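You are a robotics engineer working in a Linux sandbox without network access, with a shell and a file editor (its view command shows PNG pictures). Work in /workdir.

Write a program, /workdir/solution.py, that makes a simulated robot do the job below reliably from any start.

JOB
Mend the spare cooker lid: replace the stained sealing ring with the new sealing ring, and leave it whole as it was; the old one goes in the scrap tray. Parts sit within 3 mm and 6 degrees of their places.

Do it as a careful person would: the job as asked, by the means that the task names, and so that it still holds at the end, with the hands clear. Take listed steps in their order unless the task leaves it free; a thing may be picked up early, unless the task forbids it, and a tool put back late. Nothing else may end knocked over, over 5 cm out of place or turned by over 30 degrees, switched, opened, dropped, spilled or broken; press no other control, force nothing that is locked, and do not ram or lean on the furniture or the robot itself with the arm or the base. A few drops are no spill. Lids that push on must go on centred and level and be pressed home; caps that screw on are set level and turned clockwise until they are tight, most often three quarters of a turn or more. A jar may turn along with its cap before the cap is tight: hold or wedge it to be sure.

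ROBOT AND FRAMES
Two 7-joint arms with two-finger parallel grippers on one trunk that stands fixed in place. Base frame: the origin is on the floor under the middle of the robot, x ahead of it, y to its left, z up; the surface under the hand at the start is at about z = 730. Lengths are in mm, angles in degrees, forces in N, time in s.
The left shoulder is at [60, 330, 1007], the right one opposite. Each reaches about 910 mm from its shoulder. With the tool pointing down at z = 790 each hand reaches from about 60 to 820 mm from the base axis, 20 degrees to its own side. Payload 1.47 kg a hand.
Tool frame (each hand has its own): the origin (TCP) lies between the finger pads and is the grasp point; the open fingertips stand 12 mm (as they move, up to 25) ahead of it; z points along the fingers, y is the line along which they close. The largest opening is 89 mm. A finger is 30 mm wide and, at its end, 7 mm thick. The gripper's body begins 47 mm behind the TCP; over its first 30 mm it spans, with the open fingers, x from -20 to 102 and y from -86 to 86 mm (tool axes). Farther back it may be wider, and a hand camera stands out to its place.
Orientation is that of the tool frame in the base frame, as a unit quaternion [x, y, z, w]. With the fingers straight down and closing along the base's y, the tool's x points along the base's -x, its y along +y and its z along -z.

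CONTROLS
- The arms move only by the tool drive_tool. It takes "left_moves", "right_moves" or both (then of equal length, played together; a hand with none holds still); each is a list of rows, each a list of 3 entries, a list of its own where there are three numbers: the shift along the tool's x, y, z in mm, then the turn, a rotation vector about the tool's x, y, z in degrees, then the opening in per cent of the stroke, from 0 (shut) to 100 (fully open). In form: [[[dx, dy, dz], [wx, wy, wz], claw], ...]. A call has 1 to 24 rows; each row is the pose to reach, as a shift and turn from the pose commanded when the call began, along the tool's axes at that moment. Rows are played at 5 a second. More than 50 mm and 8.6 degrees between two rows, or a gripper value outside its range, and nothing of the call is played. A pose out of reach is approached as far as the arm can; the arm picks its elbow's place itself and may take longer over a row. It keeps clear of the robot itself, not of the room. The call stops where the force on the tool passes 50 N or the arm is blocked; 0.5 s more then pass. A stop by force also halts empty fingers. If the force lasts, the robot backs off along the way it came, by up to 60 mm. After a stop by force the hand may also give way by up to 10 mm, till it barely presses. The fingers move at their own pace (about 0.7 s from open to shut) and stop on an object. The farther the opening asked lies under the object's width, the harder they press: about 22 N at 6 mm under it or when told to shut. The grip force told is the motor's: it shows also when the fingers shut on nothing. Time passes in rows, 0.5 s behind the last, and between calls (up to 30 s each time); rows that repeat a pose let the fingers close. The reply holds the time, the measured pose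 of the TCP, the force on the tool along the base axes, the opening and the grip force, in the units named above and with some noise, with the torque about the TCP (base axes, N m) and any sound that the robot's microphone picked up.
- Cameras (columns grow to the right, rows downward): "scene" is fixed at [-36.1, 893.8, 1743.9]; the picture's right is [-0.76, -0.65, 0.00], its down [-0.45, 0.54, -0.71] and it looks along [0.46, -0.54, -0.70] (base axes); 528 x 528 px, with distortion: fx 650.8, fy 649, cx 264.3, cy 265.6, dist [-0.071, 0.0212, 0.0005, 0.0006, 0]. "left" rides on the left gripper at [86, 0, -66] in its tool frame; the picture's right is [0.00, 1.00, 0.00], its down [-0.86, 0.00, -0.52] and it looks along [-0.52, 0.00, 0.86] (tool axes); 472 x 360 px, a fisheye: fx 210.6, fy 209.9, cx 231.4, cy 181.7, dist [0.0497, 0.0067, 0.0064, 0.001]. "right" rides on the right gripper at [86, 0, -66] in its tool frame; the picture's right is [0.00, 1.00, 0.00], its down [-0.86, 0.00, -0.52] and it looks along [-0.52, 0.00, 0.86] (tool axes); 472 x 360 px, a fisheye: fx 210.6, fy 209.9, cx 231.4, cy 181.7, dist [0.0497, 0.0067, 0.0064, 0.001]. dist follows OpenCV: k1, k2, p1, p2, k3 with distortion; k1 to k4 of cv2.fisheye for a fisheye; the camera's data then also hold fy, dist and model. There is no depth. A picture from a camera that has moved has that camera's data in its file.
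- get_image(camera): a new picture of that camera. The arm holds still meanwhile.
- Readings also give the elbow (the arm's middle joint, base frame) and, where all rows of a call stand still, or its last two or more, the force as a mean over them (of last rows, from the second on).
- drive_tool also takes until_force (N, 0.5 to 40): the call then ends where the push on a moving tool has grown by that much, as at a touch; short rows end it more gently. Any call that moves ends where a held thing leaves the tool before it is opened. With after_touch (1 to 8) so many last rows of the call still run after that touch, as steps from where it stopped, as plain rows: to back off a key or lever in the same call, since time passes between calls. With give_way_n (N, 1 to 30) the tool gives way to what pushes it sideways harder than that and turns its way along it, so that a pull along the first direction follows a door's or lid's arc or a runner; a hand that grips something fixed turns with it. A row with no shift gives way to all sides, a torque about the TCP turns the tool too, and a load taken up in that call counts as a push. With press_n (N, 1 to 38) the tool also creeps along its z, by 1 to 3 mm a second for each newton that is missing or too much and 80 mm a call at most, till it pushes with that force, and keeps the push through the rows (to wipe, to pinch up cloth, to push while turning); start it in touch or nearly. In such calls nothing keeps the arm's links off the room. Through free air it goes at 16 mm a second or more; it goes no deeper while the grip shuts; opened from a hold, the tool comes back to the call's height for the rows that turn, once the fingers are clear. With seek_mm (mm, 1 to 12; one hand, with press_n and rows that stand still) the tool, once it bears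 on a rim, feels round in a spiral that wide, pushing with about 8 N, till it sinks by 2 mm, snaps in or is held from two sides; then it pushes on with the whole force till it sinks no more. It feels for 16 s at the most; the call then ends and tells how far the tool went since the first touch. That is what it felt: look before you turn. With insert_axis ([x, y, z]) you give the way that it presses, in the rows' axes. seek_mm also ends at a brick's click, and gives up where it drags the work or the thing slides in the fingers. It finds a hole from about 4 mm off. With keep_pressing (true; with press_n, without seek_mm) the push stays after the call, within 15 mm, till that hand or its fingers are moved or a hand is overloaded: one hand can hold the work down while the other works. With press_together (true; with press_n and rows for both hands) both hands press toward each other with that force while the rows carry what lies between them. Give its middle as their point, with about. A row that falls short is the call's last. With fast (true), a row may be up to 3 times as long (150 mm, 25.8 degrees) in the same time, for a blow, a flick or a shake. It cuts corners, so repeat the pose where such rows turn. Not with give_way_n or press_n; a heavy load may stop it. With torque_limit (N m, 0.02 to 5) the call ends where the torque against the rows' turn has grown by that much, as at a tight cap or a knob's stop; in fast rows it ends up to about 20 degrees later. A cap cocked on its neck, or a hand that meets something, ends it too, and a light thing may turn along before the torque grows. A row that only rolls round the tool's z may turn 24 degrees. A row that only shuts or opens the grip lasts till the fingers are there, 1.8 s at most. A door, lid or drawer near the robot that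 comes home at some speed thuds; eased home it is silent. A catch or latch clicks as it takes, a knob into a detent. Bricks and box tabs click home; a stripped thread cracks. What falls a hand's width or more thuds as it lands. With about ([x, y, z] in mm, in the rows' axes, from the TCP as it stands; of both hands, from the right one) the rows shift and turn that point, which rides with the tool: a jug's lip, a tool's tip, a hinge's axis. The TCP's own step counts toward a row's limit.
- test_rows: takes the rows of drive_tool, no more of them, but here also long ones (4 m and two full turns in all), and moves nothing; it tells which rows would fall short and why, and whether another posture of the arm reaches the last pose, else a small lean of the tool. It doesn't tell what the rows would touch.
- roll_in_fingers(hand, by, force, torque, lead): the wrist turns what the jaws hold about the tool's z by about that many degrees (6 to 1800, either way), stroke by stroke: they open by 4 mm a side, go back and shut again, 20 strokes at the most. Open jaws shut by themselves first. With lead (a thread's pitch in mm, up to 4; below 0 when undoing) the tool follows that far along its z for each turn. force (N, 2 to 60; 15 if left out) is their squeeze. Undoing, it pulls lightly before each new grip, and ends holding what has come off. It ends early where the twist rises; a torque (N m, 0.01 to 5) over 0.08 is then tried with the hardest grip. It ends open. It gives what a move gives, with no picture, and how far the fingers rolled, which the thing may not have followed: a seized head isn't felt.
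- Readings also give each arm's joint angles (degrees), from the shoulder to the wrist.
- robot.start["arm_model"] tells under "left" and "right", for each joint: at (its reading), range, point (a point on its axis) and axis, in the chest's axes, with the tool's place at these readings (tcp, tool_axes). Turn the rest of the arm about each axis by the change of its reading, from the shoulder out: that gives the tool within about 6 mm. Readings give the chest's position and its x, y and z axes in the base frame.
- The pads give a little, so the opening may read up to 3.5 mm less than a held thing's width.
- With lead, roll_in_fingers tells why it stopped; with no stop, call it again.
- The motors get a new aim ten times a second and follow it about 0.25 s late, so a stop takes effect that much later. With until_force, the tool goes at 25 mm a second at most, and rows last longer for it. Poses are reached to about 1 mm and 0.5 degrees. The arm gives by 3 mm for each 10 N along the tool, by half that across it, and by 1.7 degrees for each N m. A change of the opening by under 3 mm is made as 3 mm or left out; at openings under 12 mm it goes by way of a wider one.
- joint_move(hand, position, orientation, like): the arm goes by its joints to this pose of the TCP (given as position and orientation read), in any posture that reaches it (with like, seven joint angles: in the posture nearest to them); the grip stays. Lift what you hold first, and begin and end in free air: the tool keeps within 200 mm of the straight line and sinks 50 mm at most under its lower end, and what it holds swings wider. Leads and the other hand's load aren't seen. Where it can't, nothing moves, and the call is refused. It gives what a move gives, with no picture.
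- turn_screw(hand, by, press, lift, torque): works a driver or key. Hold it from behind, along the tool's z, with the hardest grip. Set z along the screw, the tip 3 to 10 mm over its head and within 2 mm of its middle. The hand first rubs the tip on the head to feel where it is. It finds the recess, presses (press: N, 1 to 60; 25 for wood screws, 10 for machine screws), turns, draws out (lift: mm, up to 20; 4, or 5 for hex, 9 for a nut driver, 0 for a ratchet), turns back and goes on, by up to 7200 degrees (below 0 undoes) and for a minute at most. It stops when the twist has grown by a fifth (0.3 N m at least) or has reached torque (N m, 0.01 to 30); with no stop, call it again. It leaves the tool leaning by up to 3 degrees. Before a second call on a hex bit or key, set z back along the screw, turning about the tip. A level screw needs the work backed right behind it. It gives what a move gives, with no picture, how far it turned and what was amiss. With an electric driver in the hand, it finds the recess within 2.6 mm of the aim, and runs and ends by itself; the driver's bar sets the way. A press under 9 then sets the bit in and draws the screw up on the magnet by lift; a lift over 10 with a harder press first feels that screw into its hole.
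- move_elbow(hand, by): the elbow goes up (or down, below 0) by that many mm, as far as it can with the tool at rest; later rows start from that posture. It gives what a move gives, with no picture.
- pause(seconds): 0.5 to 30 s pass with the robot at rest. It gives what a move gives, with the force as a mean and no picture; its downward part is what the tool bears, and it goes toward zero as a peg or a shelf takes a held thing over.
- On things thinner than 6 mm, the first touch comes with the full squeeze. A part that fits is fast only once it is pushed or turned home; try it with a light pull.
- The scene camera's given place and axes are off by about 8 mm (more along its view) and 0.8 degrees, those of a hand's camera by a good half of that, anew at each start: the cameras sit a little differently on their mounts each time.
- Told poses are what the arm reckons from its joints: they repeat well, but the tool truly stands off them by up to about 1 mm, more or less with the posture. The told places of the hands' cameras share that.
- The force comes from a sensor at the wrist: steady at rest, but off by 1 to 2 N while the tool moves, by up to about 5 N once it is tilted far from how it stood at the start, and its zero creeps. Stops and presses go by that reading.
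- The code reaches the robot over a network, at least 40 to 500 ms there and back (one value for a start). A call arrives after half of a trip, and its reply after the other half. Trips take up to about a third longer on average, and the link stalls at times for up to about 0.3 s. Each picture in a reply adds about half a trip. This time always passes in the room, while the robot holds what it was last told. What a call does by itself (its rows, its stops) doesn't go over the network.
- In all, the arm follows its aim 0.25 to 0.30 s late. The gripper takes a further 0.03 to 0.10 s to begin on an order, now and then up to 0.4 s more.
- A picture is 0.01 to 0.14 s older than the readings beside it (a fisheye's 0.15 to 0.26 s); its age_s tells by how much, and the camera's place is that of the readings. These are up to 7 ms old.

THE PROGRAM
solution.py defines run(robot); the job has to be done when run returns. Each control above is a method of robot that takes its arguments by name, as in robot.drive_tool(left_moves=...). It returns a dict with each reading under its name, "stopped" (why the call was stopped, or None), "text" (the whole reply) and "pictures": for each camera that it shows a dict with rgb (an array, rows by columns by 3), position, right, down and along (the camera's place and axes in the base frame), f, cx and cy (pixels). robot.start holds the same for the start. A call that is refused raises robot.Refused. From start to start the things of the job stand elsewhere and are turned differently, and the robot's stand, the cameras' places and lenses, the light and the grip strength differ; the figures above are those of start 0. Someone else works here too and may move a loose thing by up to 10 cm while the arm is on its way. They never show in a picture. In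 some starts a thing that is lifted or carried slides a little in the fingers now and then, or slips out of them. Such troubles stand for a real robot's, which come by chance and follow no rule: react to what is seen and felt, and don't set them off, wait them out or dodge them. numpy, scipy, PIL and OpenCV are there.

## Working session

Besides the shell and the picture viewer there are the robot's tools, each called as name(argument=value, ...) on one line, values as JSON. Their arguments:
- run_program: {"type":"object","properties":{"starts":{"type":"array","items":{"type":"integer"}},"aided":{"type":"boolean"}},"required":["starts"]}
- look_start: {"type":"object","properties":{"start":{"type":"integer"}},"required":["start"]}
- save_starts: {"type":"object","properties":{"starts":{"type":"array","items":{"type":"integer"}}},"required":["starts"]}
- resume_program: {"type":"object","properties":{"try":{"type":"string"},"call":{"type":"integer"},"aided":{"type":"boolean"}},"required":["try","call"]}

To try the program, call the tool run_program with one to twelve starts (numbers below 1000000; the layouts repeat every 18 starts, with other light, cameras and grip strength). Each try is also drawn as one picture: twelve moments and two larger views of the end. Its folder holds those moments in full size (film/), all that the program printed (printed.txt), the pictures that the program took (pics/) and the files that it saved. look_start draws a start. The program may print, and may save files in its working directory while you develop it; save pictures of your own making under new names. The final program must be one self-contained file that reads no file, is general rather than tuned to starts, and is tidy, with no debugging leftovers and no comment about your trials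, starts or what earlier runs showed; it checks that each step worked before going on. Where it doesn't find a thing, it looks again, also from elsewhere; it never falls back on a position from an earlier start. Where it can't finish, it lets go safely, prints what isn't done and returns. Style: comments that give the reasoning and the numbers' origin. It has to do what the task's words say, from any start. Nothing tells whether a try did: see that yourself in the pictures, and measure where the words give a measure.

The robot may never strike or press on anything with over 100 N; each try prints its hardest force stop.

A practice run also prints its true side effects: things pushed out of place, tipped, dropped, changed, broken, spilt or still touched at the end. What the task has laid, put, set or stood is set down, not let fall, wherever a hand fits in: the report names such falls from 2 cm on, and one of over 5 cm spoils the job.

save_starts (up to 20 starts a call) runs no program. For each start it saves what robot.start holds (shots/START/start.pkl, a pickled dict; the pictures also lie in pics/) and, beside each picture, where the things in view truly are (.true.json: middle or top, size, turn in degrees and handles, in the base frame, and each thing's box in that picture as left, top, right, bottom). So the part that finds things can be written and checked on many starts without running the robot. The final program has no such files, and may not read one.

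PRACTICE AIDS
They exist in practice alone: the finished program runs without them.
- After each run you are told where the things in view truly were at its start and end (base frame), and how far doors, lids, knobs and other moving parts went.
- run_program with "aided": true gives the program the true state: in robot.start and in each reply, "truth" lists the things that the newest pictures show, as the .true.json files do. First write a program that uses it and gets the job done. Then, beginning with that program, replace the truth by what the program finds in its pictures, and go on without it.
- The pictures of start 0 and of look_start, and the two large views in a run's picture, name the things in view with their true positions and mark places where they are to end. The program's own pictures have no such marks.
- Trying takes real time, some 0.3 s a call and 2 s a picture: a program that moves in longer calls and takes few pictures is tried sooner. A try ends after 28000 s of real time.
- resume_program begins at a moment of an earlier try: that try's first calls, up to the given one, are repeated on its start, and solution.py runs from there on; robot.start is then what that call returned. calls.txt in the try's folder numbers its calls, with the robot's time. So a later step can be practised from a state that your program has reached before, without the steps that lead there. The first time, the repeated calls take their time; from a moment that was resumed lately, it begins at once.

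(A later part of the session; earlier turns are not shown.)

```bash
cd /workdir; cat src/b_arm.py src/c_bench.py
```

```text
# ---------------------------------------------------------------------------------------------------------------
# The arms
# ---------------------------------------------------------------------------------------------------------------
FLIP = np.diag([1.0, -1.0, -1.0])  # fingers down, the camera's side toward +x


def aimed(heading, lean=0.0):
    """Tool axes with the camera's side toward heading; lean tips the fingers toward that side."""
    return turn(heading * UP) @ turn([0, -lean, 0]) @ FLIP


def backed(T, by):
    return T @ pose([0, 0, -by])


def hand_points(opening):
    """Points on the fingers (thicker behind the tip), the body and the wrist, in the tool's frame."""
    half, tip, xs = opening / 2, fingertip(opening), np.linspace(-15, 15, 5)
    finger = np.vstack([box(xs, (half, half + 7), tip - np.array([0, 6, 12])),
                        box(xs, (half, half + 12), tip - np.array([18, 27])),
                        box(xs[::2], (half, half + 22), tip - np.array([37, 50]))])
    body = np.vstack([box(np.linspace(-20, 102, 7), np.linspace(-86, 86, 9), [-47]),
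                      box((-45, 0, 45), (-60, 0, 60), (-100, -160)), box((-70, 0, 70), (-65, 0, 65), [-247])])
    return np.vstack([finger, finger * [1, -1, 1], body])


class Arm:
    def __init__(self, robot, side):
        self.robot, self.side, self.reading = robot, side, robot.start
        self.sign = 1 if side == 'left' else -1
        self.shoulder = np.array(robot.start['chest position'], float) + [60, 330 * self.sign, 0]
        self.aim, self.opening = self.tool, STROKE
        picture = robot.start['pictures'][side]
        left, _, right = np.linalg.svd(np.array([picture['right'], picture['down'], picture['along']], float).T)
        self.mount = inv(self.tool) @ pose(picture['position'], left @ right)  # the camera in the tool's frame
        self.first_view = View(picture, self.tool, self.mount, self.width)
        # Out of the other arm's way: on its own side, and higher than the other's wrist ever gets.
        self.rest = pose(self.shoulder + [290, 0, 210], aimed(-15 * self.sign))

    @property
    def tool(self):
        quaternion = self.reading[self.side + '_orientation']
        return pose(self.reading[self.side + '_position'], Rotation.from_quat(quaternion).as_matrix())

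    @property
    def width(self):
        return self.reading[self.side + '_gripper_width']

    @property
    def force(self):
        return np.array(self.reading[self.side + '_wrist_force'], float)

    def bearing(self, T):
        return np.degrees(np.arctan2(T[..., 1, 3] - self.shoulder[1], T[..., 0, 3] - self.shoulder[0]))

    def twist(self, T):
        """How far the camera's side is turned from straight out: about the last joint's angle."""
        return wrap(np.degrees(np.arctan2(T[..., 0, 1], -T[..., 1, 1])) - self.bearing(T))

    def stretch(self, T):
        """Distance from shoulder to wrist; by the arm model that is 247 behind the TCP and 76 aside, 649 at most."""
        wrist = T[..., :3, 3] - 247 * T[..., :3, 2] - self.shoulder
        along = (wrist * T[..., :3, 2]).sum(-1)
        return np.hypot(np.sqrt((wrist * wrist).sum(-1) - along ** 2) - 76, along)

    def strain(self, T):
        """Cost of tool poses. Far out, close in or twisted far, the elbow swings aside, where a wall may stand."""
        stretch, twist = self.stretch(T), np.abs(self.twist(T))
        out = np.linalg.norm(T[..., :2, 3] - 247 * T[..., :2, 2] - self.shoulder[:2], axis=-1)
        cost = (twist / 100) ** 2 + 4 * ramp(stretch, 600, 630) ** 2 + 4 * ramp(out, 320, 180) ** 2
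        return np.where((stretch > 630) | (twist > 120) | (out < 170), np.inf, cost)

    def reachable(self, T, point, limit):
        """T leant outward about a point, as far as it takes to bring the stretch under the limit."""
        across = turn(self.bearing(pose(point)) * UP) @ [0, -1, 0]
        leant = [pose(point, turn(lean * across)) @ pose(-point) @ T for lean in range(0, 46, 2)]
        return next((S for S in leant if self.stretch(S) < limit), leant[-1])

    def line(self, start, end, step):
        """Poses from start to end, step apart at most; the hand turns the way that keeps its twist small."""
        ends = []
        for T in (start, end):
            heading = self.bearing(T) + self.twist(T)
            ends.append(np.array([*T[:3, 3], *rotvec(turn(-heading * UP) @ T[:3, :3] @ FLIP), heading]))
        change = ends[1] - ends[0]
        degrees = np.linalg.norm(change[3:6]) + abs(change[6])
        count = max(1, math.ceil(np.linalg.norm(change[:3]) / step), math.ceil(degrees / min(7.5, step / 4 + 1)))
        states = [ends[0] + change * (i + 1) / count for i in range(count)]
        return [pose(s[:3], turn(s[6] * UP) @ turn(s[3:6]) @ FLIP) for s in states]

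    def call(self, control, **arguments):
        try:
            self.reading = getattr(self.robot, control)(**arguments)
        except self.robot.Refused as refusal:
            raise Mishap(f'refused: {refusal}') from refusal
        return self.reading['stopped']

    def play(self, poses, **options):
        """Drive through poses. Returns why the robot stopped short, or None."""
        for i in range(0, len(poses), 24):
            batch = poses[i:i + 24]
            steps = [inv(self.aim) @ T for T in batch]
            rows = [[s[:3, 3].tolist(), rotvec(s[:3, :3]).tolist(), 100 * self.opening / STROKE] for s in steps]
            stopped = self.call('drive_tool', **{self.side + '_moves': rows}, **options)
            off = np.r_[self.tool[:3, 3] - batch[-1][:3, 3], rotvec(self.tool[:3, :3] @ batch[-1][:3, :3].T)]
            astray = np.abs(off).max()
            if astray > 5 and not stopped and 'out of reach' in self.reading['text']:
                stopped = 'the arm fell short'
            # Rows count from the pose last commanded; a part of the reading keeps that reckoning from drifting.
            self.aim = self.tool if stopped or astray > 2 else nudged(batch[-1], 0.3 * off)
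            if stopped:
                return stopped
        return None

    def go(self, *goals, step=20.0):
        """Move through free air, and come to rest."""
        poses = []
        for goal in goals:
            poses += self.line(poses[-1] if poses else self.aim, goal, step)
        stopped = self.play(poses + poses[-1:])
        if stopped or np.linalg.norm(self.force) > 9:  # the reading is off by 5 at most
            raise Mishap(stopped or 'the hand met something')

    def feel(self, goal, force, step):
        """Move until the push has grown by force. True at a touch. A stop takes 0.25 s: short steps are gentle."""
        rows = self.line(self.aim, goal, step)
        return self.play(rows + rows[-1:], until_force=force) is not None

    def push(self, force):
        """Press down on what is touched. The arm yields by 0.7 mm a newton, and by 0.29 of that outward."""
        inward = unit((self.shoulder - self.aim[:3, 3]) * [1, 1, 0])
        self.feel(pose(25 * (0.29 * inward - UP)) @ self.aim, force, 1.15)

    def seek(self):
        """Feel round for a hole, with less force than it takes to shift the lid."""
        self.play([self.aim] * 2, press_n=7, seek_mm=4, insert_axis=(-self.aim[2, :3]).tolist())

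    def jaws(self, opening):
        self.opening = min(opening, STROKE)
        self.play([self.aim] * 2)

    def look(self):
        return View(self.robot.get_image(camera=self.side)['pictures'][self.side], self.tool, self.mount, self.width)

    def unwind(self):
        """Go to rest by the joints, so that the elbow is up and the last joint in the middle of its range."""
        try:
            self.call('joint_move', hand=self.side, position=self.rest[:3, 3].tolist(),
                      orientation=Rotation.from_matrix(self.rest[:3, :3]).as_quat().tolist(),
                      like=[0, -28, 0, 101, 0, 107, -14])  # by the arm model, the posture with the elbow on top
            self.aim = self.tool
        except Mishap:
            self.go(self.rest)


# ---------------------------------------------------------------------------------------------------------------
# What is known about the table and the things on it
# ---------------------------------------------------------------------------------------------------------------
def ground(cell):
    """A grid over all that the arms can reach, as points at height 0."""
    x, y = np.meshgrid(np.arange(120.0, 1000, cell), np.arange(-720.0, 720, cell), indexing='ij')
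    return np.stack([x, y, 0 * x], -1)


CELL = 5.0
GROUND = ground(CELL)


def lookup(chart, points):
    cells = np.round((points[..., :2] - GROUND[0, 0, :2]) / CELL).astype(int)
    return chart[np.clip(cells[..., 0], 0, chart.shape[0] - 1), np.clip(cells[..., 1], 0, chart.shape[1] - 1)]


def room_in(mask):
    """Each cell's distance to the nearest cell outside the mask."""
    return cv2.distanceTransform(mask.astype(np.uint8), cv2.DIST_L2, 5) * CELL


class Bench:
    def __init__(self):
        self.table = TABLE_Z
        self.loose = {}      # name: pose, of the lid and of all that is not on it
        self.seated = {'old', 'plate', 'black', 'vent', 'orange'}
        self.room = np.full(GROUND.shape[:2], 999.0)     # to the table's edge or a foreign thing
        self.headroom = np.full(GROUND.shape[:2], 999.0)  # to what may be tall: the card, a wall, the next table

    def seat(self, name):
        return self.loose['lid'] @ pose(SEATS[name])

    def things(self, but=()):
        known = {**self.loose, **{name: self.seat(name) for name in self.seated if 'lid' in self.loose}}
        return {name: T for name, T in known.items() if name not in but}

    def lid_outline(self):
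        """The rim gives the lid's middle; the caps, or else their bare pins, give its turn as well."""
        shapes = [outline('lid'), placed(outline('orange'), SEATS['orange']) if 'orange' in self.seated else float_ball]
        if 'black' in self.seated:
            shapes.append(placed(outline('black'), SEATS['black']))
        if 'vent' not in self.seated:
            shapes.append(vent_bore)
        return joined(*shapes)

    def distance(self, points, but=()):
        """From each point to the nearest known body; below 0 inside one."""
        nearest = points[..., 2] - self.table
        for name, T in self.things(but).items():
            p = apply(inv(T), points)
            for inner, outer, low, high, x, y in SOLIDS[name]:
                r = np.abs(p[..., :2]).max(-1) if name == 'tray' else np.hypot(p[..., 0] - x, p[..., 1] - y)
                side = np.maximum(inner - r, r - outer) if inner else r - outer
                over = np.maximum(low - p[..., 2], p[..., 2] - high)
                outside = np.hypot(np.maximum(side, 0), np.maximum(over, 0))
                nearest = np.minimum(nearest, outside + np.minimum(np.maximum(side, over), 0))
        return nearest

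    def footprints(self, but=()):
        mask = np.zeros(GROUND.shape[:2], np.uint8)
        for name, T in self.things(but).items():
            cells = (apply(T, np.vstack(lumps(name)))[:, :2] - GROUND[0, 0, :2]) / CELL
            cv2.fillConvexPoly(mask, cv2.convexHull(np.round(cells[:, ::-1]).astype(np.int32)), 1)
        return mask > 0

    def chart(self, views):
        """Map the table: the views vote on each cell, as far as the known things don't hide it."""
        points, bare, other = GROUND + self.table * UP, 0, 0
        for view in views:
            view = view.without(self.things())
            pixels = view.project(points)
            steep = unit(view.eye - points)[..., 2]
            weight = view.sample(view.clear, pixels) * steep ** 2 * (steep > 0.35)
            wood = view.sample(view.like('table'), pixels)
            bare, other = bare + weight * wood, other + weight * (1 - wood)
        speck = np.ones((3, 3), np.uint8)
        top = cv2.morphologyEx(((bare > other) | self.footprints()).astype(np.uint8), cv2.MORPH_OPEN, speck)
        labels = cv2.connectedComponents(top)[1]
        cells = np.argwhere(labels == lookup(labels, self.loose['lid'][:3, 3]))
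        hull = cv2.fillConvexPoly(np.zeros_like(top), cv2.convexHull(cells[:, ::-1].astype(np.int32)), 1) > 0
        # Right beside the known things the votes are mixed by their rims and by the lid's stand.
        foreign = (other > bare) & (room_in(~self.footprints()) > 25)
        foreign = cv2.morphologyEx(foreign.astype(np.uint8), cv2.MORPH_OPEN, speck) > 0
        self.room = room_in(hull & ~foreign)
        gap = np.maximum.accumulate(hull[::-1])[::-1] & (GROUND[..., 0] < GROUND[hull][:, 0].min() + 40)
        self.headroom = room_in((self.room > 0) | gap)  # between the robot and the table nothing stands

    def parking_costs(self, name, taken=()):
        """For each cell: a part is best near the lid, clear of the rest, and well off the edge, as caps can roll."""
        radius = SOLIDS[name][0][1]
        edge, beside = self.room - radius, room_in(~self.footprints(but=[name])) - radius
        for T, other in taken:
            beside = np.minimum(beside, np.linalg.norm(GROUND[..., :2] - T[:2, 3], axis=-1) - other - radius)
        way = np.linalg.norm(GROUND[..., :2] - self.loose['lid'][:2, 3], axis=-1)
        # The hand's body stands out by 102 and must pass beside the lid; a finger needs 25 beside a cap.
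        wanted = (110, 55, 205) if name in CAPS else (40, 30, 0)
        cost = way / 100 + 2 * ramp(edge, wanted[0], 0) ** 2 + 6 * ramp(beside, wanted[1], 0) ** 2
        return np.where((edge > 8) & (beside > 8) & (way > wanted[2]), cost, np.inf)

    def free_spot(self, name, arm, taken=()):
        """The best place to park a part, turned like the lid."""
        tools = np.tile(pose(axes=FLIP), (*GROUND.shape[:2], 1, 1))
        tools[..., :3, 3] = GROUND + (self.table + 30) * UP
        cost = self.parking_costs(name, taken) + arm.strain(tools) - (arm.twist(tools) / 100) ** 2
        if not np.isfinite(cost.min()):
            raise GiveUp(f'there is no room on the table for the {TITLES[name]}')
        return pose(GROUND.reshape(-1, 3)[cost.argmin()] + self.table * UP, self.loose['lid'][:3, :3])

    def blobs(self, name, view, colour, level, allowed):
        """Places on a level over the table where the view has a colour in the part's form, the best first."""
        cell, (_, radius, _, top, _, _) = (2.5 if name in CAPS else 6.0), SOLIDS[name][0]
        points = ground(cell) + (self.table + level) * UP
        pixels = view.project(points + (top / 2 if name in CAPS else top) * UP)
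        seen = (view.sample(view.clear, pixels) * (unit(view.eye - points)[..., 2] > 0.45)).astype(np.float32)
        alike = view.sample(view.like(colour), pixels) * seen
        span = np.arange(-int((radius + 32) / cell), int((radius + 32) / cell) + 1) * cell
        r = np.hypot(*np.meshgrid(span, span))
        if name in CAPS:
            inside, around = r < 0.8 * radius, (r > radius + 9) & (r < radius + 16)
        elif name in RINGS:
            inside, around = np.abs(r - 94) < 7, np.abs(np.abs(r - 94) - 22) < 7
        else:
            inside, around = r < radius - 4, (r > radius + 10) & (r < radius + 30)
        own, own_seen, rest, rest_seen = (cv2.filter2D(image, -1, (kernel / kernel.sum()).astype(np.float32))
                                          for kernel in (inside, around) for image in (alike, seen))
        score = (own / (own_seen + 0.1) - rest / (rest_seen + 0.01)) * allowed(points)
        found = []
        while len(found) < (4 if name in CAPS else 2) and score.max() > 0.15:
            found.append(points.reshape(-1, 3)[score.argmax()])
            score[np.linalg.norm(points - found[-1], axis=-1) < max(16, radius / 2)] = 0
        return found

    def guesses(self, name, view):
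        """Places where a thing may stand, going by its colour: on the table, or fallen on or against the lid."""
        def on_table(points):  # past the task's reach of 820 stand the card and a table with lids of its own
            return (lookup(self.room, points) > 15) & (np.linalg.norm(points[..., :2], axis=-1) < 820)

        def on_lid(points):
            return np.linalg.norm((points - self.loose['lid'][:3, 3])[..., :2], axis=-1) < 118

        if name not in SEATS or 'lid' not in self.loose:
            return self.blobs(name, view, COLOUR[name], 0, on_table)
        if name in CAPS:
            others = {other: self.seat(other) for other in CAPS if other in self.seated}
            found = self.blobs(name, view.without(self.things(but=['tray'])), COLOUR[name], 0, on_table)
            found += self.blobs(name, view.without(others), 'busy' if name == 'vent' else COLOUR[name], 77, on_lid)
        else:
            found = [guess for level in (0, 35, 70) for guess in self.blobs(name, view, COLOUR[name], level, on_table)]
        return found + [self.seat(name)[:3, 3]]
```

```bash
cd /workdir; sed -n 1,330p src/d_job.py
```

```text
# ---------------------------------------------------------------------------------------------------------------
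# Recognising a thing near a guessed place
# ---------------------------------------------------------------------------------------------------------------
# The share of an outline that must lie on edges: between what a right fit gets and what one 4 mm off gets.
SURE = {'lid': 0.6, 'tray': 0.55, 'old': 0.45, 'new': 0.5, 'plate': 0.6, 'black': 0.55, 'vent': 0.55, 'orange': 0.55}
FLAT = [5, 5, 0, 0, 0, 0]  # spread of a fit for a round thing that lies on a known level
FREE = [6, 6, 6, 5, 5, 0]  # and for one that may be tilted


def recognise_lid(bench, views, guess):
    """The rim gives its place; it is then turned to where the orange cap, or its red pin, shows."""
    T = fit(views, outline('lid'), pose(guess), [20, 20, 0, 0, 0, 0], 24)
    colour, z = ('orange', 88) if 'orange' in bench.seated else ('red', 84)
    marks = np.array([apply(spun(T, angle), [*FLOAT, z]) for angle in range(360)])
    score = sum(v.sample(cv2.GaussianBlur(v.like(colour) * v.clear, (0, 0), 2), v.project(marks)) for v in views)
    T, sure = best_fit(views, bench.lid_outline(), [spun(T, score.argmax())], [5, 5, 5, 0, 0, 4], [6], 0.6)
    return levelled(T, bench.table), sure


def recognise_tray(bench, views, guess):
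    starts = [spun(pose(guess), angle) for angle in range(0, 90, 15)]
    T, sure = best_fit(views, outline('tray'), starts, [20, 20, 3, 0, 0, 15], [24], 0.6)
    return levelled(T, bench.table), sure


def recognise_disc(name, views, guess):
    """A ring or the plate: level if that fits about as well, or else leaning on something."""
    shape = outline(name)
    T, sure = best_fit(views, shape, [pose(guess)], [20, 20, 3, 0, 0, 0], [6, 16], 0.6)
    if sure < 0.85:
        starts = [pose(guess)] + [pose(guess, turn(22 * way)) for way in circle(6)]
        leaning = best_fit(views, shape, starts, [25, 25, 25, 15, 15, 0], [24], 0.6)
        if leaning[1] > sure + 0.1 and (tilt(leaning[0]) > 2 or abs(leaning[0][2, 3] - guess[2]) > 9):
            T, sure = leaning
    if name == 'plate':
        T = best_spin(views, plate_holes, T, range(360))
    return T, sure


def recognise_cap(name, views, guess):
    """A cap on its end or on its side; which end is the open one is left to be seen."""
    r, h = CAPS[name]
    starts = [pose(guess)] + [pose(guess + r * UP, turn(90 * way)) @ pose(-h / 2 * UP) for way in circle(16)[:8]]
    return best_fit(views, outline(name), starts, [8, 8, 2, 0, 0, 12], [9], 0.6)


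def recognise(bench, name, views, guess):
    """Pose of a thing that stands near a guessed place, and the share of its outline that the views bear out."""
    if name not in SEATS:
        return (recognise_lid if name == 'lid' else recognise_tray)(bench, views, guess)
    T, sure = (recognise_cap if name in CAPS else recognise_disc)(name, views, guess)
    if name in CAPS and bench.distance(middle(name, T)) < -1 and apart(T, bench.seat(name)) > 4:
        return T, 0.0  # inside another body: the plate's hub looks much like a cap
    if tilt(T) < 0.01 and abs(T[2, 3] - bench.table) < 3:
        T = levelled(T, bench.table)
    return T, sure


def reversed_cap(name, T):
    return T @ pose(CAPS[name][1] * UP, turn([180, 0, 0]))


# ---------------------------------------------------------------------------------------------------------------
# Ways to move a part. Moves are: grips (tool poses in the part's frame), for each goal and grip the tool's pose
# at the goal, and for each goal and grip a cost.
# ---------------------------------------------------------------------------------------------------------------
def spins(T):
    """Goals at T in every turn about its axis, for a round part; keeping its turn is liked best."""
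    return [(spun(T, angle), 0.4 * (angle != 0) + abs(angle) / 150) for angle in range(-170, 190, 10)]


def moves(name, goals):
    """Moves that take an upright part from above, to goals of (pose, cost).

    The fingertips' lowest corner stays 4 mm over a cap's underside, 3 mm over the plate's sheet, and 9.5 mm over
    a ring's underside, which is just above the wall that the ring sits around."""
    low = 4 if name in CAPS else 9.5 if name in RINGS else 6
    top, grips, costs = SOLIDS[name][-1][3], [], []
    for lean in (0, 5, -5) if name in RINGS else (0, 4, 8, 12, 16, 22, -10, -20):
        tip = low + 15 * abs(math.sin(math.radians(lean)))
        for heading in range(0, 360, 10):
            axes = aimed(heading, lean)
            at = (tip + top) / 2 * UP - axes[:, 2] * (fingertip(WIDTH[name]) - (top - tip) / 2 / -axes[2, 2])
            for offset in (94, -94) if name in RINGS else (0,):
                grips.append(pose(at + offset * axes[:, 1], axes))
                costs.append(abs(lean) / (4 if name in RINGS else 10))
    grips = np.array(grips)
    return grips, np.array([T @ grips for T, _ in goals]), np.array([cost + np.array(costs) for _, cost in goals])


def tipping_moves(bench, name):
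    """Moves that tip a fallen cap toward upright.

    Between leaning in by 10 and out by 55, the hand turns it by 65 degrees. That is past the 45 to 57 at which
    these caps topple, so it settles a quarter turn on. Where no such grip fits, it is first laid in a better
    place, with its top pointing away from the robot."""
    T, (r, h) = bench.loose[name], CAPS[name]
    lying, toward = abs(T[2, 2]) < 0.7, azimuth(T[:3, 2])
    parking = bench.parking_costs(name)[::8, ::8]
    spots, parking = GROUND[::8, ::8][np.isfinite(parking)], parking[np.isfinite(parking)]
    headings = np.arange(-180, 180, 20)
    grips, ends, costs = [], [], []
    for heading in (toward, toward + 180) if lying else headings:
        backward = lying and heading != toward
        for lean in (-10, 4, 12, 20):
            axes, tips = aimed(heading, lean), lean < 0 and not backward
            ahead = (r if lying else h / 2) - 2 - 15 * abs(math.sin(math.radians(lean)))  # 2 mm over the table
            grip = inv(T) @ pose(middle(name, T) - axes[:, 2] * (fingertip(2 * r) - ahead), axes)
            turned = np.array([pose(axes=aimed(way, 55 if tips else lean)) for way in headings])
            lowest = apply(turned[0], np.vstack([hand_points(2 * r) - [0, 0, -1.5], apply(inv(grip), lumps(name)[0])]))
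            end = np.tile(turned, (len(spots), 1, 1, 1))
            end[..., :3, 3] = spots[:, None] + (bench.table - lowest[:, 2].min()) * UP
            end[..., :2, 3] -= apply(turned, middle(name, inv(grip))[None])[:, 0, :2]
            useless = np.where(backward & (np.abs(headings) < 100), np.inf, 0 if tips else 8)
            grips.append(grip)
            ends.append(end.reshape(-1, 4, 4))
            costs.append((parking[:, None] + useless).ravel())
    return np.array(grips), np.stack(ends, 1), np.stack(costs, 1)


# ---------------------------------------------------------------------------------------------------------------
# The job
# ---------------------------------------------------------------------------------------------------------------
class Job:
    def __init__(self, robot):
        self.bench, self.arms = Bench(), [Arm(robot, 'left'), Arm(robot, 'right')]
        self.arm = None      # the arm at work; the other one rests
        self.held = None     # name of the part in its hand
        self.hold = None     # and the part's pose in the tool's frame
        self.last_seen = {}  # name: place, to begin a search at
        self.tops = {}       # cap: the arm that felt its top while it was still clicked on, and the height

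    # --- Moving about ---------------------------------------------------------------------------------------------
    def use(self, arm):
        if self.arm not in (None, arm):
            self.retire()
        self.arm = arm

    def retire(self):
        self.travel(self.arm.rest, STROKE)
        self.arm.unwind()
        self.arm = None

    def arm_for(self, point):
        """The nearer arm; the one at work if it is nearly as near."""
        return min(self.arms, key=lambda a: np.linalg.norm(point[:2] - a.shoulder[:2]) - 30 * (a is self.arm))

    def travel(self, goal, opening=None):
        """Up, across and down, no higher than it takes, as height costs reach.

        A long way passes 25 over all that is known, and so over any flat part that was moved meanwhile."""
        arm = self.arm
        points = [hand_points(arm.width), hand_points(arm.width if opening is None else opening)]
        if self.held:
            points.append(apply(self.hold, np.vstack(lumps(self.held))))
        margin = 25 if np.linalg.norm((goal - arm.aim)[:2, 3]) > 70 else 8
        for height in min(arm.aim[2, 3], goal[2, 3]) + np.arange(0, 240, 6):
            start, end = (raised(T, max(0, height - T[2, 3])) for T in (arm.aim, goal))
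            start, end = (arm.reachable(T, T[:3, 3], 634) for T in (start, end))
            path = np.array([start] + arm.line(start, end, 12))
            if self.bench.distance(apply(path, np.vstack(points)), but=[self.held]).min() > margin:
                break
        if opening is not None:
            if height > arm.aim[2, 3] and opening > arm.opening:
                arm.go(start, step=40)  # the fingers open only once they are clear
            arm.opening = opening
        self.carry(start, end, goal, step=20 if self.held else 40)

    def carry(self, *goals, step):
        try:
            self.arm.go(*goals, step=step)
        finally:
            self.check_held()

    def check_held(self):
        if self.held and abs(self.arm.width - WIDTH[self.held]) > 5.5:  # the pads give by up to 3.5 mm
            name, self.held = self.held, None
            self.last_seen[name] = (self.arm.tool @ self.hold)[:3, 3]
            raise Mishap('it is not in the hand')

    def peek(self, point, height, twist=0):
        """A picture of a point from about that high over it."""
        arm, bench, point = self.arm, self.bench, np.array(point, float)
        inward = bench.loose.get('lid', pose([600, 0, 0]))[:2, 3] - [100, 0]
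        for _ in range(40):
            heading = arm.bearing(pose(point)) + twist
            # The camera looks back by 31 degrees, and the fingers fill the picture's lower part.
            T = pose(point + turn(heading * UP) @ [0.3 * height - 86, 0, height - 66], aimed(heading))
            T = arm.reachable(T, point, 612)
            hand = apply(T, hand_points(STROKE))
            if bench.distance(hand).min() < 25:
                height += 10
            elif lookup(bench.headroom, hand).min() < 20 or arm.strain(T) > 0.1 + (arm.twist(T) / 90) ** 2 + 0.7:
                point[:2] += 10 * unit(inward - point[:2])  # the lens is wide enough to look from aside
            else:
                break
        self.travel(T, STROKE)
        return arm.look()

    # --- Finding things -------------------------------------------------------------------------------------------
    def unhidden(self, view, name):
        """The view without the part in the hand and the things that stand as high as the named one, or higher."""
        bench = self.bench
        level = bench.table + 5 if name == 'lid' else bench.loose[name][2, 3] - 2
        hiding = {other: T for other, T in bench.loose.items()
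                  if other != name and T[2, 3] + 8 * (other == 'lid') > level}
        if self.held:
            hiding[self.held] = view.tool @ self.hold
        return view.without(hiding)

    def confirm(self, name, view):
        """Refit a thing near where it is thought to be. Returns how far off it was; forgets it if it isn't there."""
        name = 'lid' if name in self.bench.seated else name
        before = self.bench.loose[name]
        shape = self.bench.lid_outline() if name == 'lid' else whole_plate if name == 'plate' else outline(name)
        spread = (FREE if tilt(before) > 0.01 and name not in CAPS else FLAT)[:5]
        spread.append(3 * (name in ('lid', 'tray', 'plate') or 45 < tilt(before) < 135))
        T, sure = best_fit([self.unhidden(view, name)], shape, [before], spread, (4, 12))
        if sure < SURE[name]:
            self.forget(name)
            raise Mishap(f'the {TITLES[name]} is not where it was')
        self.bench.loose[name] = T
        return apart(T, before)

    def forget(self, name):
        name = 'lid' if name in self.bench.seated else name
        self.last_seen[name] = self.bench.loose.pop(name)[:3, 3]

    def candidates(self, name, view):
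        """What may be the thing in one view from afar, the likeliest first: its share, its pose and its level."""
        found = [(*recognise(self.bench, name, [view], guess)[::-1], guess[2])
                 for guess in self.bench.guesses(name, view)]
        return sorted((each for each in found if each[0] > 0.3), key=lambda each: -each[0])

    def examine(self, name, T, level):
        """Look at a candidate closely from three sides. True if it is the thing, which is then known."""
        bench, point = self.bench, middle(name, T)
        self.use(self.arm_for(point))
        twists = (0,) if name == 'lid' else (-75, 0, 75)  # views agree only once the lid has calibrated them
        views = [self.peek(point, 130 if name in CAPS else 250, twist) for twist in twists]
        T, sure = recognise(bench, name, views, np.array([*point[:2], level]))
        if sure < SURE[name]:
            return False
        if name in SEATS and apart(T, bench.seat(name)) < 3 and tilt(T) < 3:
            bench.seated.add(name)
            return True
        bench.loose[name] = T
        if name in CAPS:
            bench.loose[name] = self.right_way_round(name, T, views)
        return True

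    def right_way_round(self, name, T, views):
        """A cap's pose, or that with its ends swapped, by whether the end in view shows the bore."""
        if tilt(T) > 45:  # on its side: look at the end that points away from the arm
            if abs(wrap(azimuth(T[:3, 2]) - self.arm.bearing(T))) > 90:
                T = reversed_cap(name, T)
            twist = wrap(azimuth(T[:3, 2]) - self.arm.bearing(T))
            views = [self.peek(middle(name, T) + 70 * T[:3, 2], 110, twist)]
            T = fit(views, outline(name), T, FLAT, 4)
        return reversed_cap(name, T) if hollowness(views, name, reversed_cap(name, T)) > 0.15 else T

    def search(self, name):
        """Look for a thing: first where it was last seen, then all over the table."""
        places = [np.array([x, y, self.bench.table]) for x in (620, 400) for y in (110, -110, 330, -330)]
        if name in self.last_seen:
            last = np.array([*self.last_seen[name][:2], self.bench.table])
            places = [last] + sorted(places, key=lambda place: np.linalg.norm(place - last))
        for place in places:
            self.use(self.arm_for(place))
            for _, T, level in self.candidates(name, self.peek(place, 300))[:2]:
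                if self.examine(name, T, level):
                    return
        raise GiveUp(f'the {TITLES[name]} is nowhere to be seen')

    def find(self, *names):
        for name in names:
            if name not in self.bench.things():
                self.search(name)

    def inspect_lid(self):
        """A look at the lid from straight above, by the arm at work."""
        view = self.peek(apply(self.bench.loose['lid'], [0, 0, 77]), 165)
        self.confirm('lid', view)
        return view

    # --- Getting ready --------------------------------------------------------------------------------------------
    def survey(self):
        """Find the lid, measure both cameras' mounts on it, and map the table."""
        bench, first = self.bench, [arm.first_view for arm in self.arms]
        for name in ('new', 'tray', 'lid'):
            seen = [each for view in first for each in self.candidates(name, view)]
            if seen:
                sure, T, _ = max(seen, key=lambda each: each[0])
                self.last_seen[name] = T[:3, 3]
                if sure >= SURE[name]:
                    bench.loose[name] = levelled(T, bench.table)
        for arm in self.arms:
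            arm.unwind()
        self.arm = None
        self.find('lid')
        main = self.arm_for(bench.loose['lid'][:3, 3])
        views = {arm: self.calibrate(arm) for arm in sorted(self.arms, key=lambda arm: arm is main)}
        # Level views can't tell a higher lid from a lower camera; one touch of the retaining cap settles that.
        bench.table = self.feel_top('black') - SEATS['black'][2] - CAPS['black'][1]
        bench.loose = {name: levelled(T, bench.table) for name, T in bench.loose.items()}
        for arm in views:
            self.remount(arm, views[arm], 4)
            arm.first_view.camera = arm.first_view.tool @ arm.mount
        views = first + [view for arm in views for view in views[arm]]
        for names in ((), ('new', 'tray')):  # the map keeps a search off the walls, and is better for what it finds
            self.find(*names)
            bench.chart(views)

    def calibrate(self, arm):
        """Pictures of the lid with the hand turned three ways: a camera off its told place shifts with the turn."""
        self.use(arm)
        views = []
        for twist, height in ((0, 230), (90, 165), (0, 150), (-90, 165)):
            views.append(self.peek(apply(self.bench.loose['lid'], [0, 0, 77]), height, twist))
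            sure = self.remount(arm, views, 16)
        if sure < SURE['lid']:
            self.forget('lid')
            raise Mishap('the pictures of the lid disagree')
        return views

    def remount(self, arm, views, reach):
        shape = joined(self.bench.lid_outline(), lambda eye: [hoop(94.2, 77, 120, 'metal')])
        for view in views:
```

```bash
cd /workdir; sed -n 331,630p src/d_job.py; cat dev/tail.py
```

```text
            view.camera = view.tool @ arm.mount
        lid = fit(views, shape, self.bench.loose['lid'], [8, 8, 0, 0, 0, 4], reach, remount=True)
        self.bench.loose['lid'], arm.mount = lid, inv(views[0].tool) @ views[0].camera
        return share(views, shape, lid)

    def feel_top(self, name, force=0):
        """Height of a seated cap's top, felt with the shut fingertips, after they have pressed it with force."""
        arm, top = self.arm, apply(self.bench.seat(name), [0, 0, CAPS[name][1]])
        for lean in (0, 4, 8, 12, 16, 22):
            axes, tip = aimed(arm.bearing(pose(top)), lean), [-13 if lean else 0, 0, fingertip(0)]  # its lowest edge
            T = pose(top - axes @ tip, axes)
            if arm.stretch(raised(T, 20)) < 620:
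                break
        self.travel(raised(T, 14), 0)
        arm.go(raised(T, 6), step=4)
        if not arm.feel(raised(T, -10), 2, 1):
            self.forget('lid')
            raise Mishap(f'the {TITLES[name]} is not there to be felt')
        if force:
            arm.push(force)
            return self.feel_top(name)
        return apply(arm.tool, tip)[2]

    # --- Taking and setting down ----------------------------------------------------------------------------------
    def cramp(self, tools, opening, name):
        """Cost of the open hand's nearness to other things. What it stands over counts only if it is touched."""
        points = apply(tools, hand_points(opening))
        gap, beside = (self.bench.distance(points + lift * UP, but=[name]).min(-1) for lift in (0, 6))
        tall = lookup(self.bench.headroom, points).min(-1)
        return np.where(gap > 0.3, 5 * ramp(beside, 7, 1) + 4 * ramp(tall, 20, 0), np.inf)

    def plan(self, name, grips, ends, costs):
        """Of the moves, the one that suits both its ends best: its arm, grip, opening and goal."""
        sources, openings = self.bench.things()[name] @ grips, WIDTH[name] + np.array([14, 7])
        cramps = np.array([self.cramp(sources, opening, name) for opening in openings]) + [[0], [1.5]]
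        costs = np.array([costs + cramps.min(0) + arm.strain(pose(30 * UP) @ sources)
                          + arm.strain(pose(30 * UP) @ ends) + 0.7 * (arm is not self.arm) for arm in self.arms])
        least, best = np.inf, None
        for index in np.argsort(costs, axis=None)[:600]:
            a, e, g = np.unravel_index(index, costs.shape)
            if costs[a, e, g] >= least:
                break
            cost = costs[a, e, g] + self.cramp(ends[e, g], WIDTH[name] + 9, name)
            if cost < least:
                least, best = cost, (self.arms[a], grips[g], openings[cramps[:, g].argmin()], ends[e, g] @ inv(grips[g]))
        if best is None:
            raise GiveUp(f'no hand fits around the {TITLES[name]}')
        return best

    def take(self, name, options):
        """Grip a part for one of the moves and lift it clear. Returns the goal that the grip was chosen for."""
        bench = self.bench
        for _ in range(5):  # a part that has shifted gets a new plan and another look
            arm, grip, opening, goal = self.plan(name, *options)
            self.use(arm)
            self.travel(backed(bench.things()[name] @ grip, 32 if name in CAPS else 45), opening)
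            if self.confirm(name, arm.look()) < 4:
                break
        else:
            raise Mishap('it does not lie still')
        T, seated = bench.things()[name], name in bench.seated
        arm.go(backed(T @ grip, 22), step=12)
        arm.feel(T @ grip, 4, 3)
        arrived = apart(arm.tool, T @ grip) < 3
        if arrived:
            arm.jaws(0)
        if not arrived or abs(arm.width - WIDTH[name]) > 5.5:
            self.forget(name)
            self.withdraw(opening)
            raise Mishap('the fingers did not get hold of it')
        self.held, self.hold = name, inv(arm.tool) @ T
        if name in CAPS:
            self.hold[1, 3] = 0  # the jaws centre it
            if seated:
                self.unclick()
        bench.seated.discard(name)
        bench.loose.pop(name, None)
        self.carry(raised(arm.aim, PIN[name] + 6 if seated else 12), step=4)
        if not seated and tilt(T) < 45 and not self.remeasure(arm.look()):
            self.last_seen[name] = T[:3, 3]  # there is no telling how it hangs, so it goes back where it lay
            arm.feel(raised(arm.aim, -16), 2, 1.5)
            self.release()
            raise Mishap('it is not in the hand as planned')
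        return goal

    def unclick(self):
        """Draw a cap off its catch, which lets go at about 5 N; a harder pull would lift the lid."""
        arm, start, rest = self.arm, self.arm.tool, self.arm.force[2]
        arm.play(arm.line(start, raised(start, 6), 1) + [raised(start, 6)])
        if rest - arm.force[2] > 4:
            arm.go(start, step=2)
            self.release()
            raise Mishap('it did not come off')

    def withdraw(self, opening):
        self.arm.jaws(opening)
        self.arm.go(backed(self.arm.aim, 14), step=5)
        self.arm.go(backed(self.arm.aim, 20))

    def release(self):
        name, self.held = self.held, None
        self.withdraw(WIDTH[name] + 9)

    def remeasure(self, view):
        """Refit the part in the hand, where it may have slid. False if the picture doesn't bear out its pose."""
        name, views = self.held, [view.in_tool()]
        if name in CAPS:
            T, sure = best_fit(views, outline(name), [self.hold], [4, 0.2, 0, 0, 0, 0], (3, 9))
            # Seen from this one side, a slide along the fingers looks like one across them.
            if apart(T, self.hold) > 1.8 or sure < 0.45:
                return False
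        else:
            starts = [pose(axes=turn(angle * UP)) @ self.hold for angle in (0, -12, 12)]
            T, sure = best_fit(views, outline(name), starts, FREE, (4, 16))
            if name == 'plate':
                T = best_spin(views, plate_holes, T, sorted(range(-30, 31), key=abs))
                T, sure = best_fit(views, whole_plate, [T], [1] * 6, [3])
            if sure < SURE[name]:
                return False
        self.hold = T
        return True

    def tool_for(self, goal):
        """The tool's pose that brings the held part to the goal."""
        return goal @ inv(self.hold)

    def set_down(self, goal, holder=None):
        """Lower the held part till it stands, let go, and see that it lies there."""
        name, arm, bench = self.held, self.arm, self.bench
        self.travel(raised(self.tool_for(goal), 34 if holder else 16))
        if name not in CAPS:
            view = arm.look()
            self.remeasure(view)
            if holder:
                before = bench.loose[holder]
                self.confirm(holder, view)
                goal = bench.loose[holder] @ inv(before) @ goal
            self.carry(raised(self.tool_for(goal), 24 if holder else 12), step=8)
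        touched = arm.feel(raised(self.tool_for(goal), -12), 2, 1.5)
        self.check_held()
        if not touched or arm.tool[2, 3] - self.tool_for(goal)[2, 3] > 9:
            self.carry(raised(arm.aim, 20), step=8)
            raise Mishap('it did not come to stand on the level')
        T = arm.tool @ self.hold
        self.last_seen[name] = T[:3, 3]
        self.release()
        if tilt(goal) < 1:  # a tipped cap has yet to be seen where it settles
            bench.loose[name] = levelled(T, goal[2, 3])
            self.confirm(name, arm.look())

    def parking(self, name):
        """Goals on the table; while the plate is still on the lid, the best place is kept for it."""
        bench, arm = self.bench, self.arm if self.held else self.arm_for(self.bench.loose['lid'][:3, 3])
        kept = [(bench.free_spot('plate', arm), 94)] if name != 'plate' and 'plate' in bench.seated else []
        return spins(bench.free_spot(name, arm, kept if 'old' in bench.seated else ()))

    def put_aside(self):
        """Set the part in the hand on the table, so that it can be taken anew."""
        T, goals = self.arm.aim @ self.hold, self.parking(self.held)
        if self.held in CAPS and tilt(T) > 20:  # a fallen cap goes down as it hangs
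            drop = apply(T, lumps(self.held)[0])[:, 2].min() - T[2, 3]
            goals = [(raised(S, -drop) @ pose(axes=T[:3, :3]), 0) for S, _ in goals]
        tools = np.array([self.tool_for(S) for S, _ in goals])
        costs = self.arm.strain(tools) + [cost for _, cost in goals]
        costs += np.minimum(self.cramp(tools, WIDTH[self.held] + 9, self.held), 20)
        self.set_down(goals[costs.argmin()][0])

    # --- The steps ------------------------------------------------------------------------------------------------
    def lay_out(self, name):
        """See that a part lies level on the table, the right way up."""
        for _ in range(8):
            self.find(name)
            T = self.bench.things()[name]
            if tilt(T) < 1 and T[2, 3] < self.bench.table + 1:
                return
            fallen = name in CAPS and tilt(T) > 45
            self.set_down(self.take(name, tipping_moves(self.bench, name) if fallen else moves(name, self.parking(name))))
        raise GiveUp(f'the {TITLES[name]} could not be set upright')

    def take_off(self, name):
        if name in CAPS and name not in self.tops:
            self.use(self.arm_for(self.bench.loose['lid'][:3, 3]))
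            self.tops[name] = self.arm, self.feel_top(name)
        self.lay_out(name)

    def scrap(self, name):
        self.find('tray')
        self.set_down(self.take(name, moves(name, spins(raised(self.bench.loose['tray'], 4)))), holder='tray')

    def put_on(self, name):
        if name not in self.bench.seated:
            self.lay_out(name)
            self.fit_on(name)
        if not (self.is_clicked(name) if name in CAPS else self.is_seated(name)):
            self.lay_out(name)
            raise Mishap('it was not home')

    def fit_on(self, name):
        """Bring a part over its seat, look at both in one picture, and feel it down."""
        bench = self.bench
        if name not in CAPS:  # a big part hides the lid once it is held over it
            self.use(self.plan(name, *self.seating(name))[0])
            self.inspect_lid()
        place = inv(bench.loose['lid']) @ self.take(name, self.seating(name))
        arm = self.arm
        hover = raised(self.tool_for(bench.loose['lid'] @ place), PIN[name] + (10 if name == 'plate' else 20))
        self.travel(hover @ pose([-16 * (name in CAPS), 0, 0]))  # a cap stands back, or it would hide its pin
        view = arm.look()
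        if not self.remeasure(view):
            raise Mishap('it has slid in the hand')
        if name != 'plate':
            self.confirm('lid', view)
        lid = bench.loose['lid']
        if name in PIN_MARKS:  # the pin itself tells its place better than the lid's middle and turn do
            near, sure = best_fit([self.unhidden(view, 'lid')], PIN_MARKS[name], [lid], [1.2, 1.2, 0, 0, 0, 0], [3])
            lid = near if sure > 0.6 else lid
        home = self.tool_for(lid @ place)
        self.carry(raised(home, PIN[name] + 8), raised(home, PIN[name] + 4), step=6)
        arm.feel(raised(home, -5), 2, 1.2)
        self.check_held()
        if arm.tool[2, 3] - home[2, 3] > 4 and name not in RINGS:
            arm.seek()
            self.check_held()
        if arm.tool[2, 3] - home[2, 3] > 4:
            self.carry(raised(arm.aim, home[2, 3] + PIN[name] + 18 - arm.aim[2, 3]), step=4)
            raise Mishap('it did not go down on its seat')
        if name in CAPS:
            arm.push(16)  # the catches take at 10 to 14 N; at about 20 a cap slides in the pads
        bench.seated.add(name)
        self.release()

    def seating(self, name):
        seat = self.bench.seat(name)
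        return moves(name, [(seat, 0)] if name == 'plate' else spins(seat))

    def is_clicked(self, name):
        """A cap is home when it stands as low as it first did; one that rests on its catch is over 1 mm higher."""
        arm, top = self.tops[name]
        self.use(arm)
        return any(abs(self.feel_top(name, force) - top + 0.4) < 1 for force in (0, 18, 26))

    def is_seated(self, name):
        """A ring or plate that hangs on something looks larger on that side, and so off the lid's middle."""
        self.use(self.arm or self.arm_for(self.bench.loose['lid'][:3, 3]))
        view, seat = self.inspect_lid(), self.bench.seat(name)
        shape = ring_top(name) if name in RINGS else lambda eye: [hoop(94.2, 3, 120, 'metal')]
        T, sure = best_fit([view], shape, [seat], FLAT, [4])
        if sure < SURE[name] or apart(T, seat) > 2.8:  # the task allows 3
            self.bench.seated.discard(name)
            self.last_seen[name] = seat[:3, 3]
            self.search(name)
        return name in self.bench.seated

    def finish(self, name):
        self.use(self.arm_for(self.bench.loose[name][:3, 3]))
        self.inspect_lid()
        self.retire()

    def persist(self, step, name=None):
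        """Do a step; after a mishap, free the hand, find what is missing and begin it anew."""
        title = TITLES.get(name, 'survey')
        for _ in range(8):
            try:
                if self.held:
                    self.put_aside()
                if name is None:
                    return step()
                self.find('lid', name)
                return step(name)
            except Mishap as mishap:
                print(f'{title}: {mishap}; trying again')
        raise GiveUp(f'the {title} kept going wrong')

    def leave(self):
        """Let go of what is held, on the table, and take the hand away."""
        for action in (self.put_aside, self.retire) if self.held else (self.retire,) if self.arm else ():
            try:
                action()
            except (Mishap, GiveUp) as trouble:
                print('While leaving off:', trouble)


def run(robot):
    job = Job(robot)
    steps = [('find the lid', job.survey, None)]
    steps += [(f'take off the {TITLES[name]}', job.take_off, name) for name in ('orange', 'vent', 'black', 'plate')]
    steps += [('scrap the stained ring', job.scrap, 'old')]
    steps += [(f'put on the {TITLES[name]}', job.put_on, name) for name in ('new', 'plate', 'black', 'vent', 'orange')]
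    steps += [('look the lid over', job.finish, 'lid')]
    for index, (_, step, name) in enumerate(steps):
        try:
            job.persist(step, name)
        except GiveUp as reason:
            job.leave()
            print(f'Stopped, as {reason}. Not done:', ', '.join(words for words, _, _ in steps[index:]))
            return
    print('The lid has its new ring and is whole again; the stained ring is in the scrap tray.')


# ======================= development harness (not part of the final program) =======================
import pickle as _pk, sys as _sys, time as _tm
_SH={'new sealing ring':'new','liner plate':'plate','liner retaining cap':'black','vent shield':'vent','float valve cap':'orange','stained sealing ring':'old','spare cooker lid':'lid','scrap':'tray'}
_T={}; _N=[0]; _J=[None]; _HOOK=[]
def _say(*a): print(*a,file=open('log.txt','a'))
def _upd(g):
    ch=[]
    for t in g.get('truth',[]):
        if t['name'] in _SH:
            k=_SH[t['name']]; v=(list(t.get('centre',t.get('top'))),t['yaw'],t.get('tilt',0))
            if _T.get(k)!=v: ch.append(f"{k}:{','.join(str(int(x)) for x in v[0])}/{int(v[1])}/{v[2]}")
            _T[k]=v
    return ' '.join(ch)
def _who():
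    f=_sys._getframe(2); n=[]
    while f:
        if f.f_code.co_name not in ('call','_call','_look','play','go','persist','lay_out','find','<genexpr>','run','_run','<module>','<listcomp>','<dictcomp>','carry','w') and 'self' in f.f_locals and isinstance(f.f_locals['self'],(Job,Arm)): n.append(f.f_code.co_name)
        f=f.f_back
    return n
def _f(a,d=1): return ','.join(f'{x:.{d}f}' for x in np.ravel(a))
_oc=Arm.call
def _call(s,control,**kw):
    r=_oc(s,control,**kw); _N[0]+=1; l=s.reading
    extra=[x for x in l['text'].split('\n') if not x.startswith(('left_','right_','chest','clock','left joints','right joints','stopped'))]
    j=l[s.side+'_joint angles']
    _say(f"{_N[0]} {l['clock']:.0f}s {s.side[0]} {'<'.join(_who()[:2])} p={_f(s.tool[:3,3])} f={_f(s.force)} w={s.width} t={tilt(s.tool@pose(axes=FLIP)):.0f} j7={j[6]:.0f} ey={l[s.side+'_elbow'][1]:.0f} {(r or '').split(';')[0].replace('the force on the tool changed by as much as was asked','TOUCH').replace('stopped in ','')} {' '.join(extra)} {_upd(l)}"+(f' J={j}' if control=='joint_move' else ''))
    return r
Arm.call=_call
def _look(s):
    g=s.robot.get_image(camera=s.side); _N[0]+=1; w=_who(); J=_J[0]
    _say(_N[0],'pic','<'.join(w[:3]),_upd(g),g.get('text','') if 'heard' in g.get('text','') else '')
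    _pk.dump(dict(pictures=g['pictures'],truth=dict(_T),p=s.tool[:3,3],R=s.tool[:3,:3],w=s.width,side=s.side,mount=s.mount,things=J.bench.things(),held=J.held,hold=J.hold,seated=set(J.bench.seated),table=J.bench.table),open(f"{_N[0]:03d}_{'_'.join(w[:2])}.pkl",'wb'))
    return View(g['pictures'][s.side],s.tool,s.mount,s.width)
Arm.look=_look
_BOT={'lid':57,'orange':8,'vent':9.7,'black':10,'plate':10,'new':8,'old':8,'tray':4}
def _err(k,T):
    if k not in _T: return _f(T[:3,3])
    return f"err={_f(apply(T,[0,0,_BOT[k]])-_T[k][0])} dyaw={wrap(math.degrees(math.atan2(T[1,0],T[0,0]))-90-_T[k][1]):.1f} tilt={tilt(T):.1f}/{_T[k][2]}"
_osh=share; _Q=[0]
def share(*a,**k):
    _Q[0]=_osh(*a,**k); return _Q[0]
def _wrap(cls,name,after):
    o=getattr(cls,name)
    def w(s,*a,**k):
        try: r=o(s,*a,**k)
        except Mishap as e: _say('   !',name,a[:1] if a and isinstance(a[0],str) else '',e,f'q={_Q[0]:.2f}'); raise
        after(s,r,*a); return r
    setattr(cls,name,w)
def _c(s,r,k,*a): k='lid' if k in s.bench.seated else k; _say('   confirm',k,f'moved={r:.1f} q={_Q[0]:.2f}',_err(k,s.bench.loose[k]))
_wrap(Job,'confirm',_c)
_wrap(Job,'remeasure',lambda s,r,*a:_say('   hold',s.held,r,f'q={_Q[0]:.2f}',_f(s.hold[:3,3]),_err(s.held,s.arm.tool@s.hold)))
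_wrap(Job,'remount',lambda s,r,arm,*a:_say('   mount',f'q={r:.2f}',_f(arm.mount[:3,3]),_err('lid',s.bench.loose['lid'])))
_orec=recognise
def recognise(b,k,views,g):
    r=_orec(b,k,views,g)
    if r[1]>.3 or len(views)>1: _say('   recognise',k,len(views),f'q={r[1]:.2f}',_err(k,r[0]))
    return r
_ohol=hollowness
def hollowness(*a): r=_ohol(*a); _say(f'   hollow {r:.2f}'); return r
_obf=best_fit
def best_fit(*a):
    r=_obf(*a)
    if a[1] in PIN_MARKS.values(): _say(f'   pin q={r[1]:.2f}',_f(r[0][:3,3]-a[2][0][:3,3]))
    _Q[0]=r[1]; _Q[1:]=[r[0]]; return r
_wrap(Job,'is_seated',lambda s,r,k:_say('   seated',k,r,f'q={_Q[0]:.2f}',_f(_Q[1][:3,3]-s.bench.seat(k)[:3,3])))
_wrap(Job,'feel_top',lambda s,r,k,*a:_say('   top',k,f'{r:.2f}',f'proud={r-s.tops[k][1]:.2f}' if k in s.tops else ''))
_wrap(Job,'plan',lambda s,r,k,*a:_say('   plan',k,r[0].side,f'twist={r[0].twist(s.bench.things()[k]@r[1]):.0f}>{r[0].twist(r[3]@r[1]):.0f} lean={tilt(r[1]@pose(axes=FLIP)):.0f} open={r[2]} to={_f(r[3][:3,3],0)}'))
_wrap(Bench,'chart',lambda s,r,*a:_pk.dump((s.room,s.headroom,s.things()),open('chart.bin','wb')))
_oi=Job.__init__
def _init(s,robot): _J[0]=s; _upd(robot.start); _oi(s,robot)
Job.__init__=_init
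_print=print
def print(*a,**k):
    _print(*a,**k)
    if 'file' not in k: _say('>>',*a)
```

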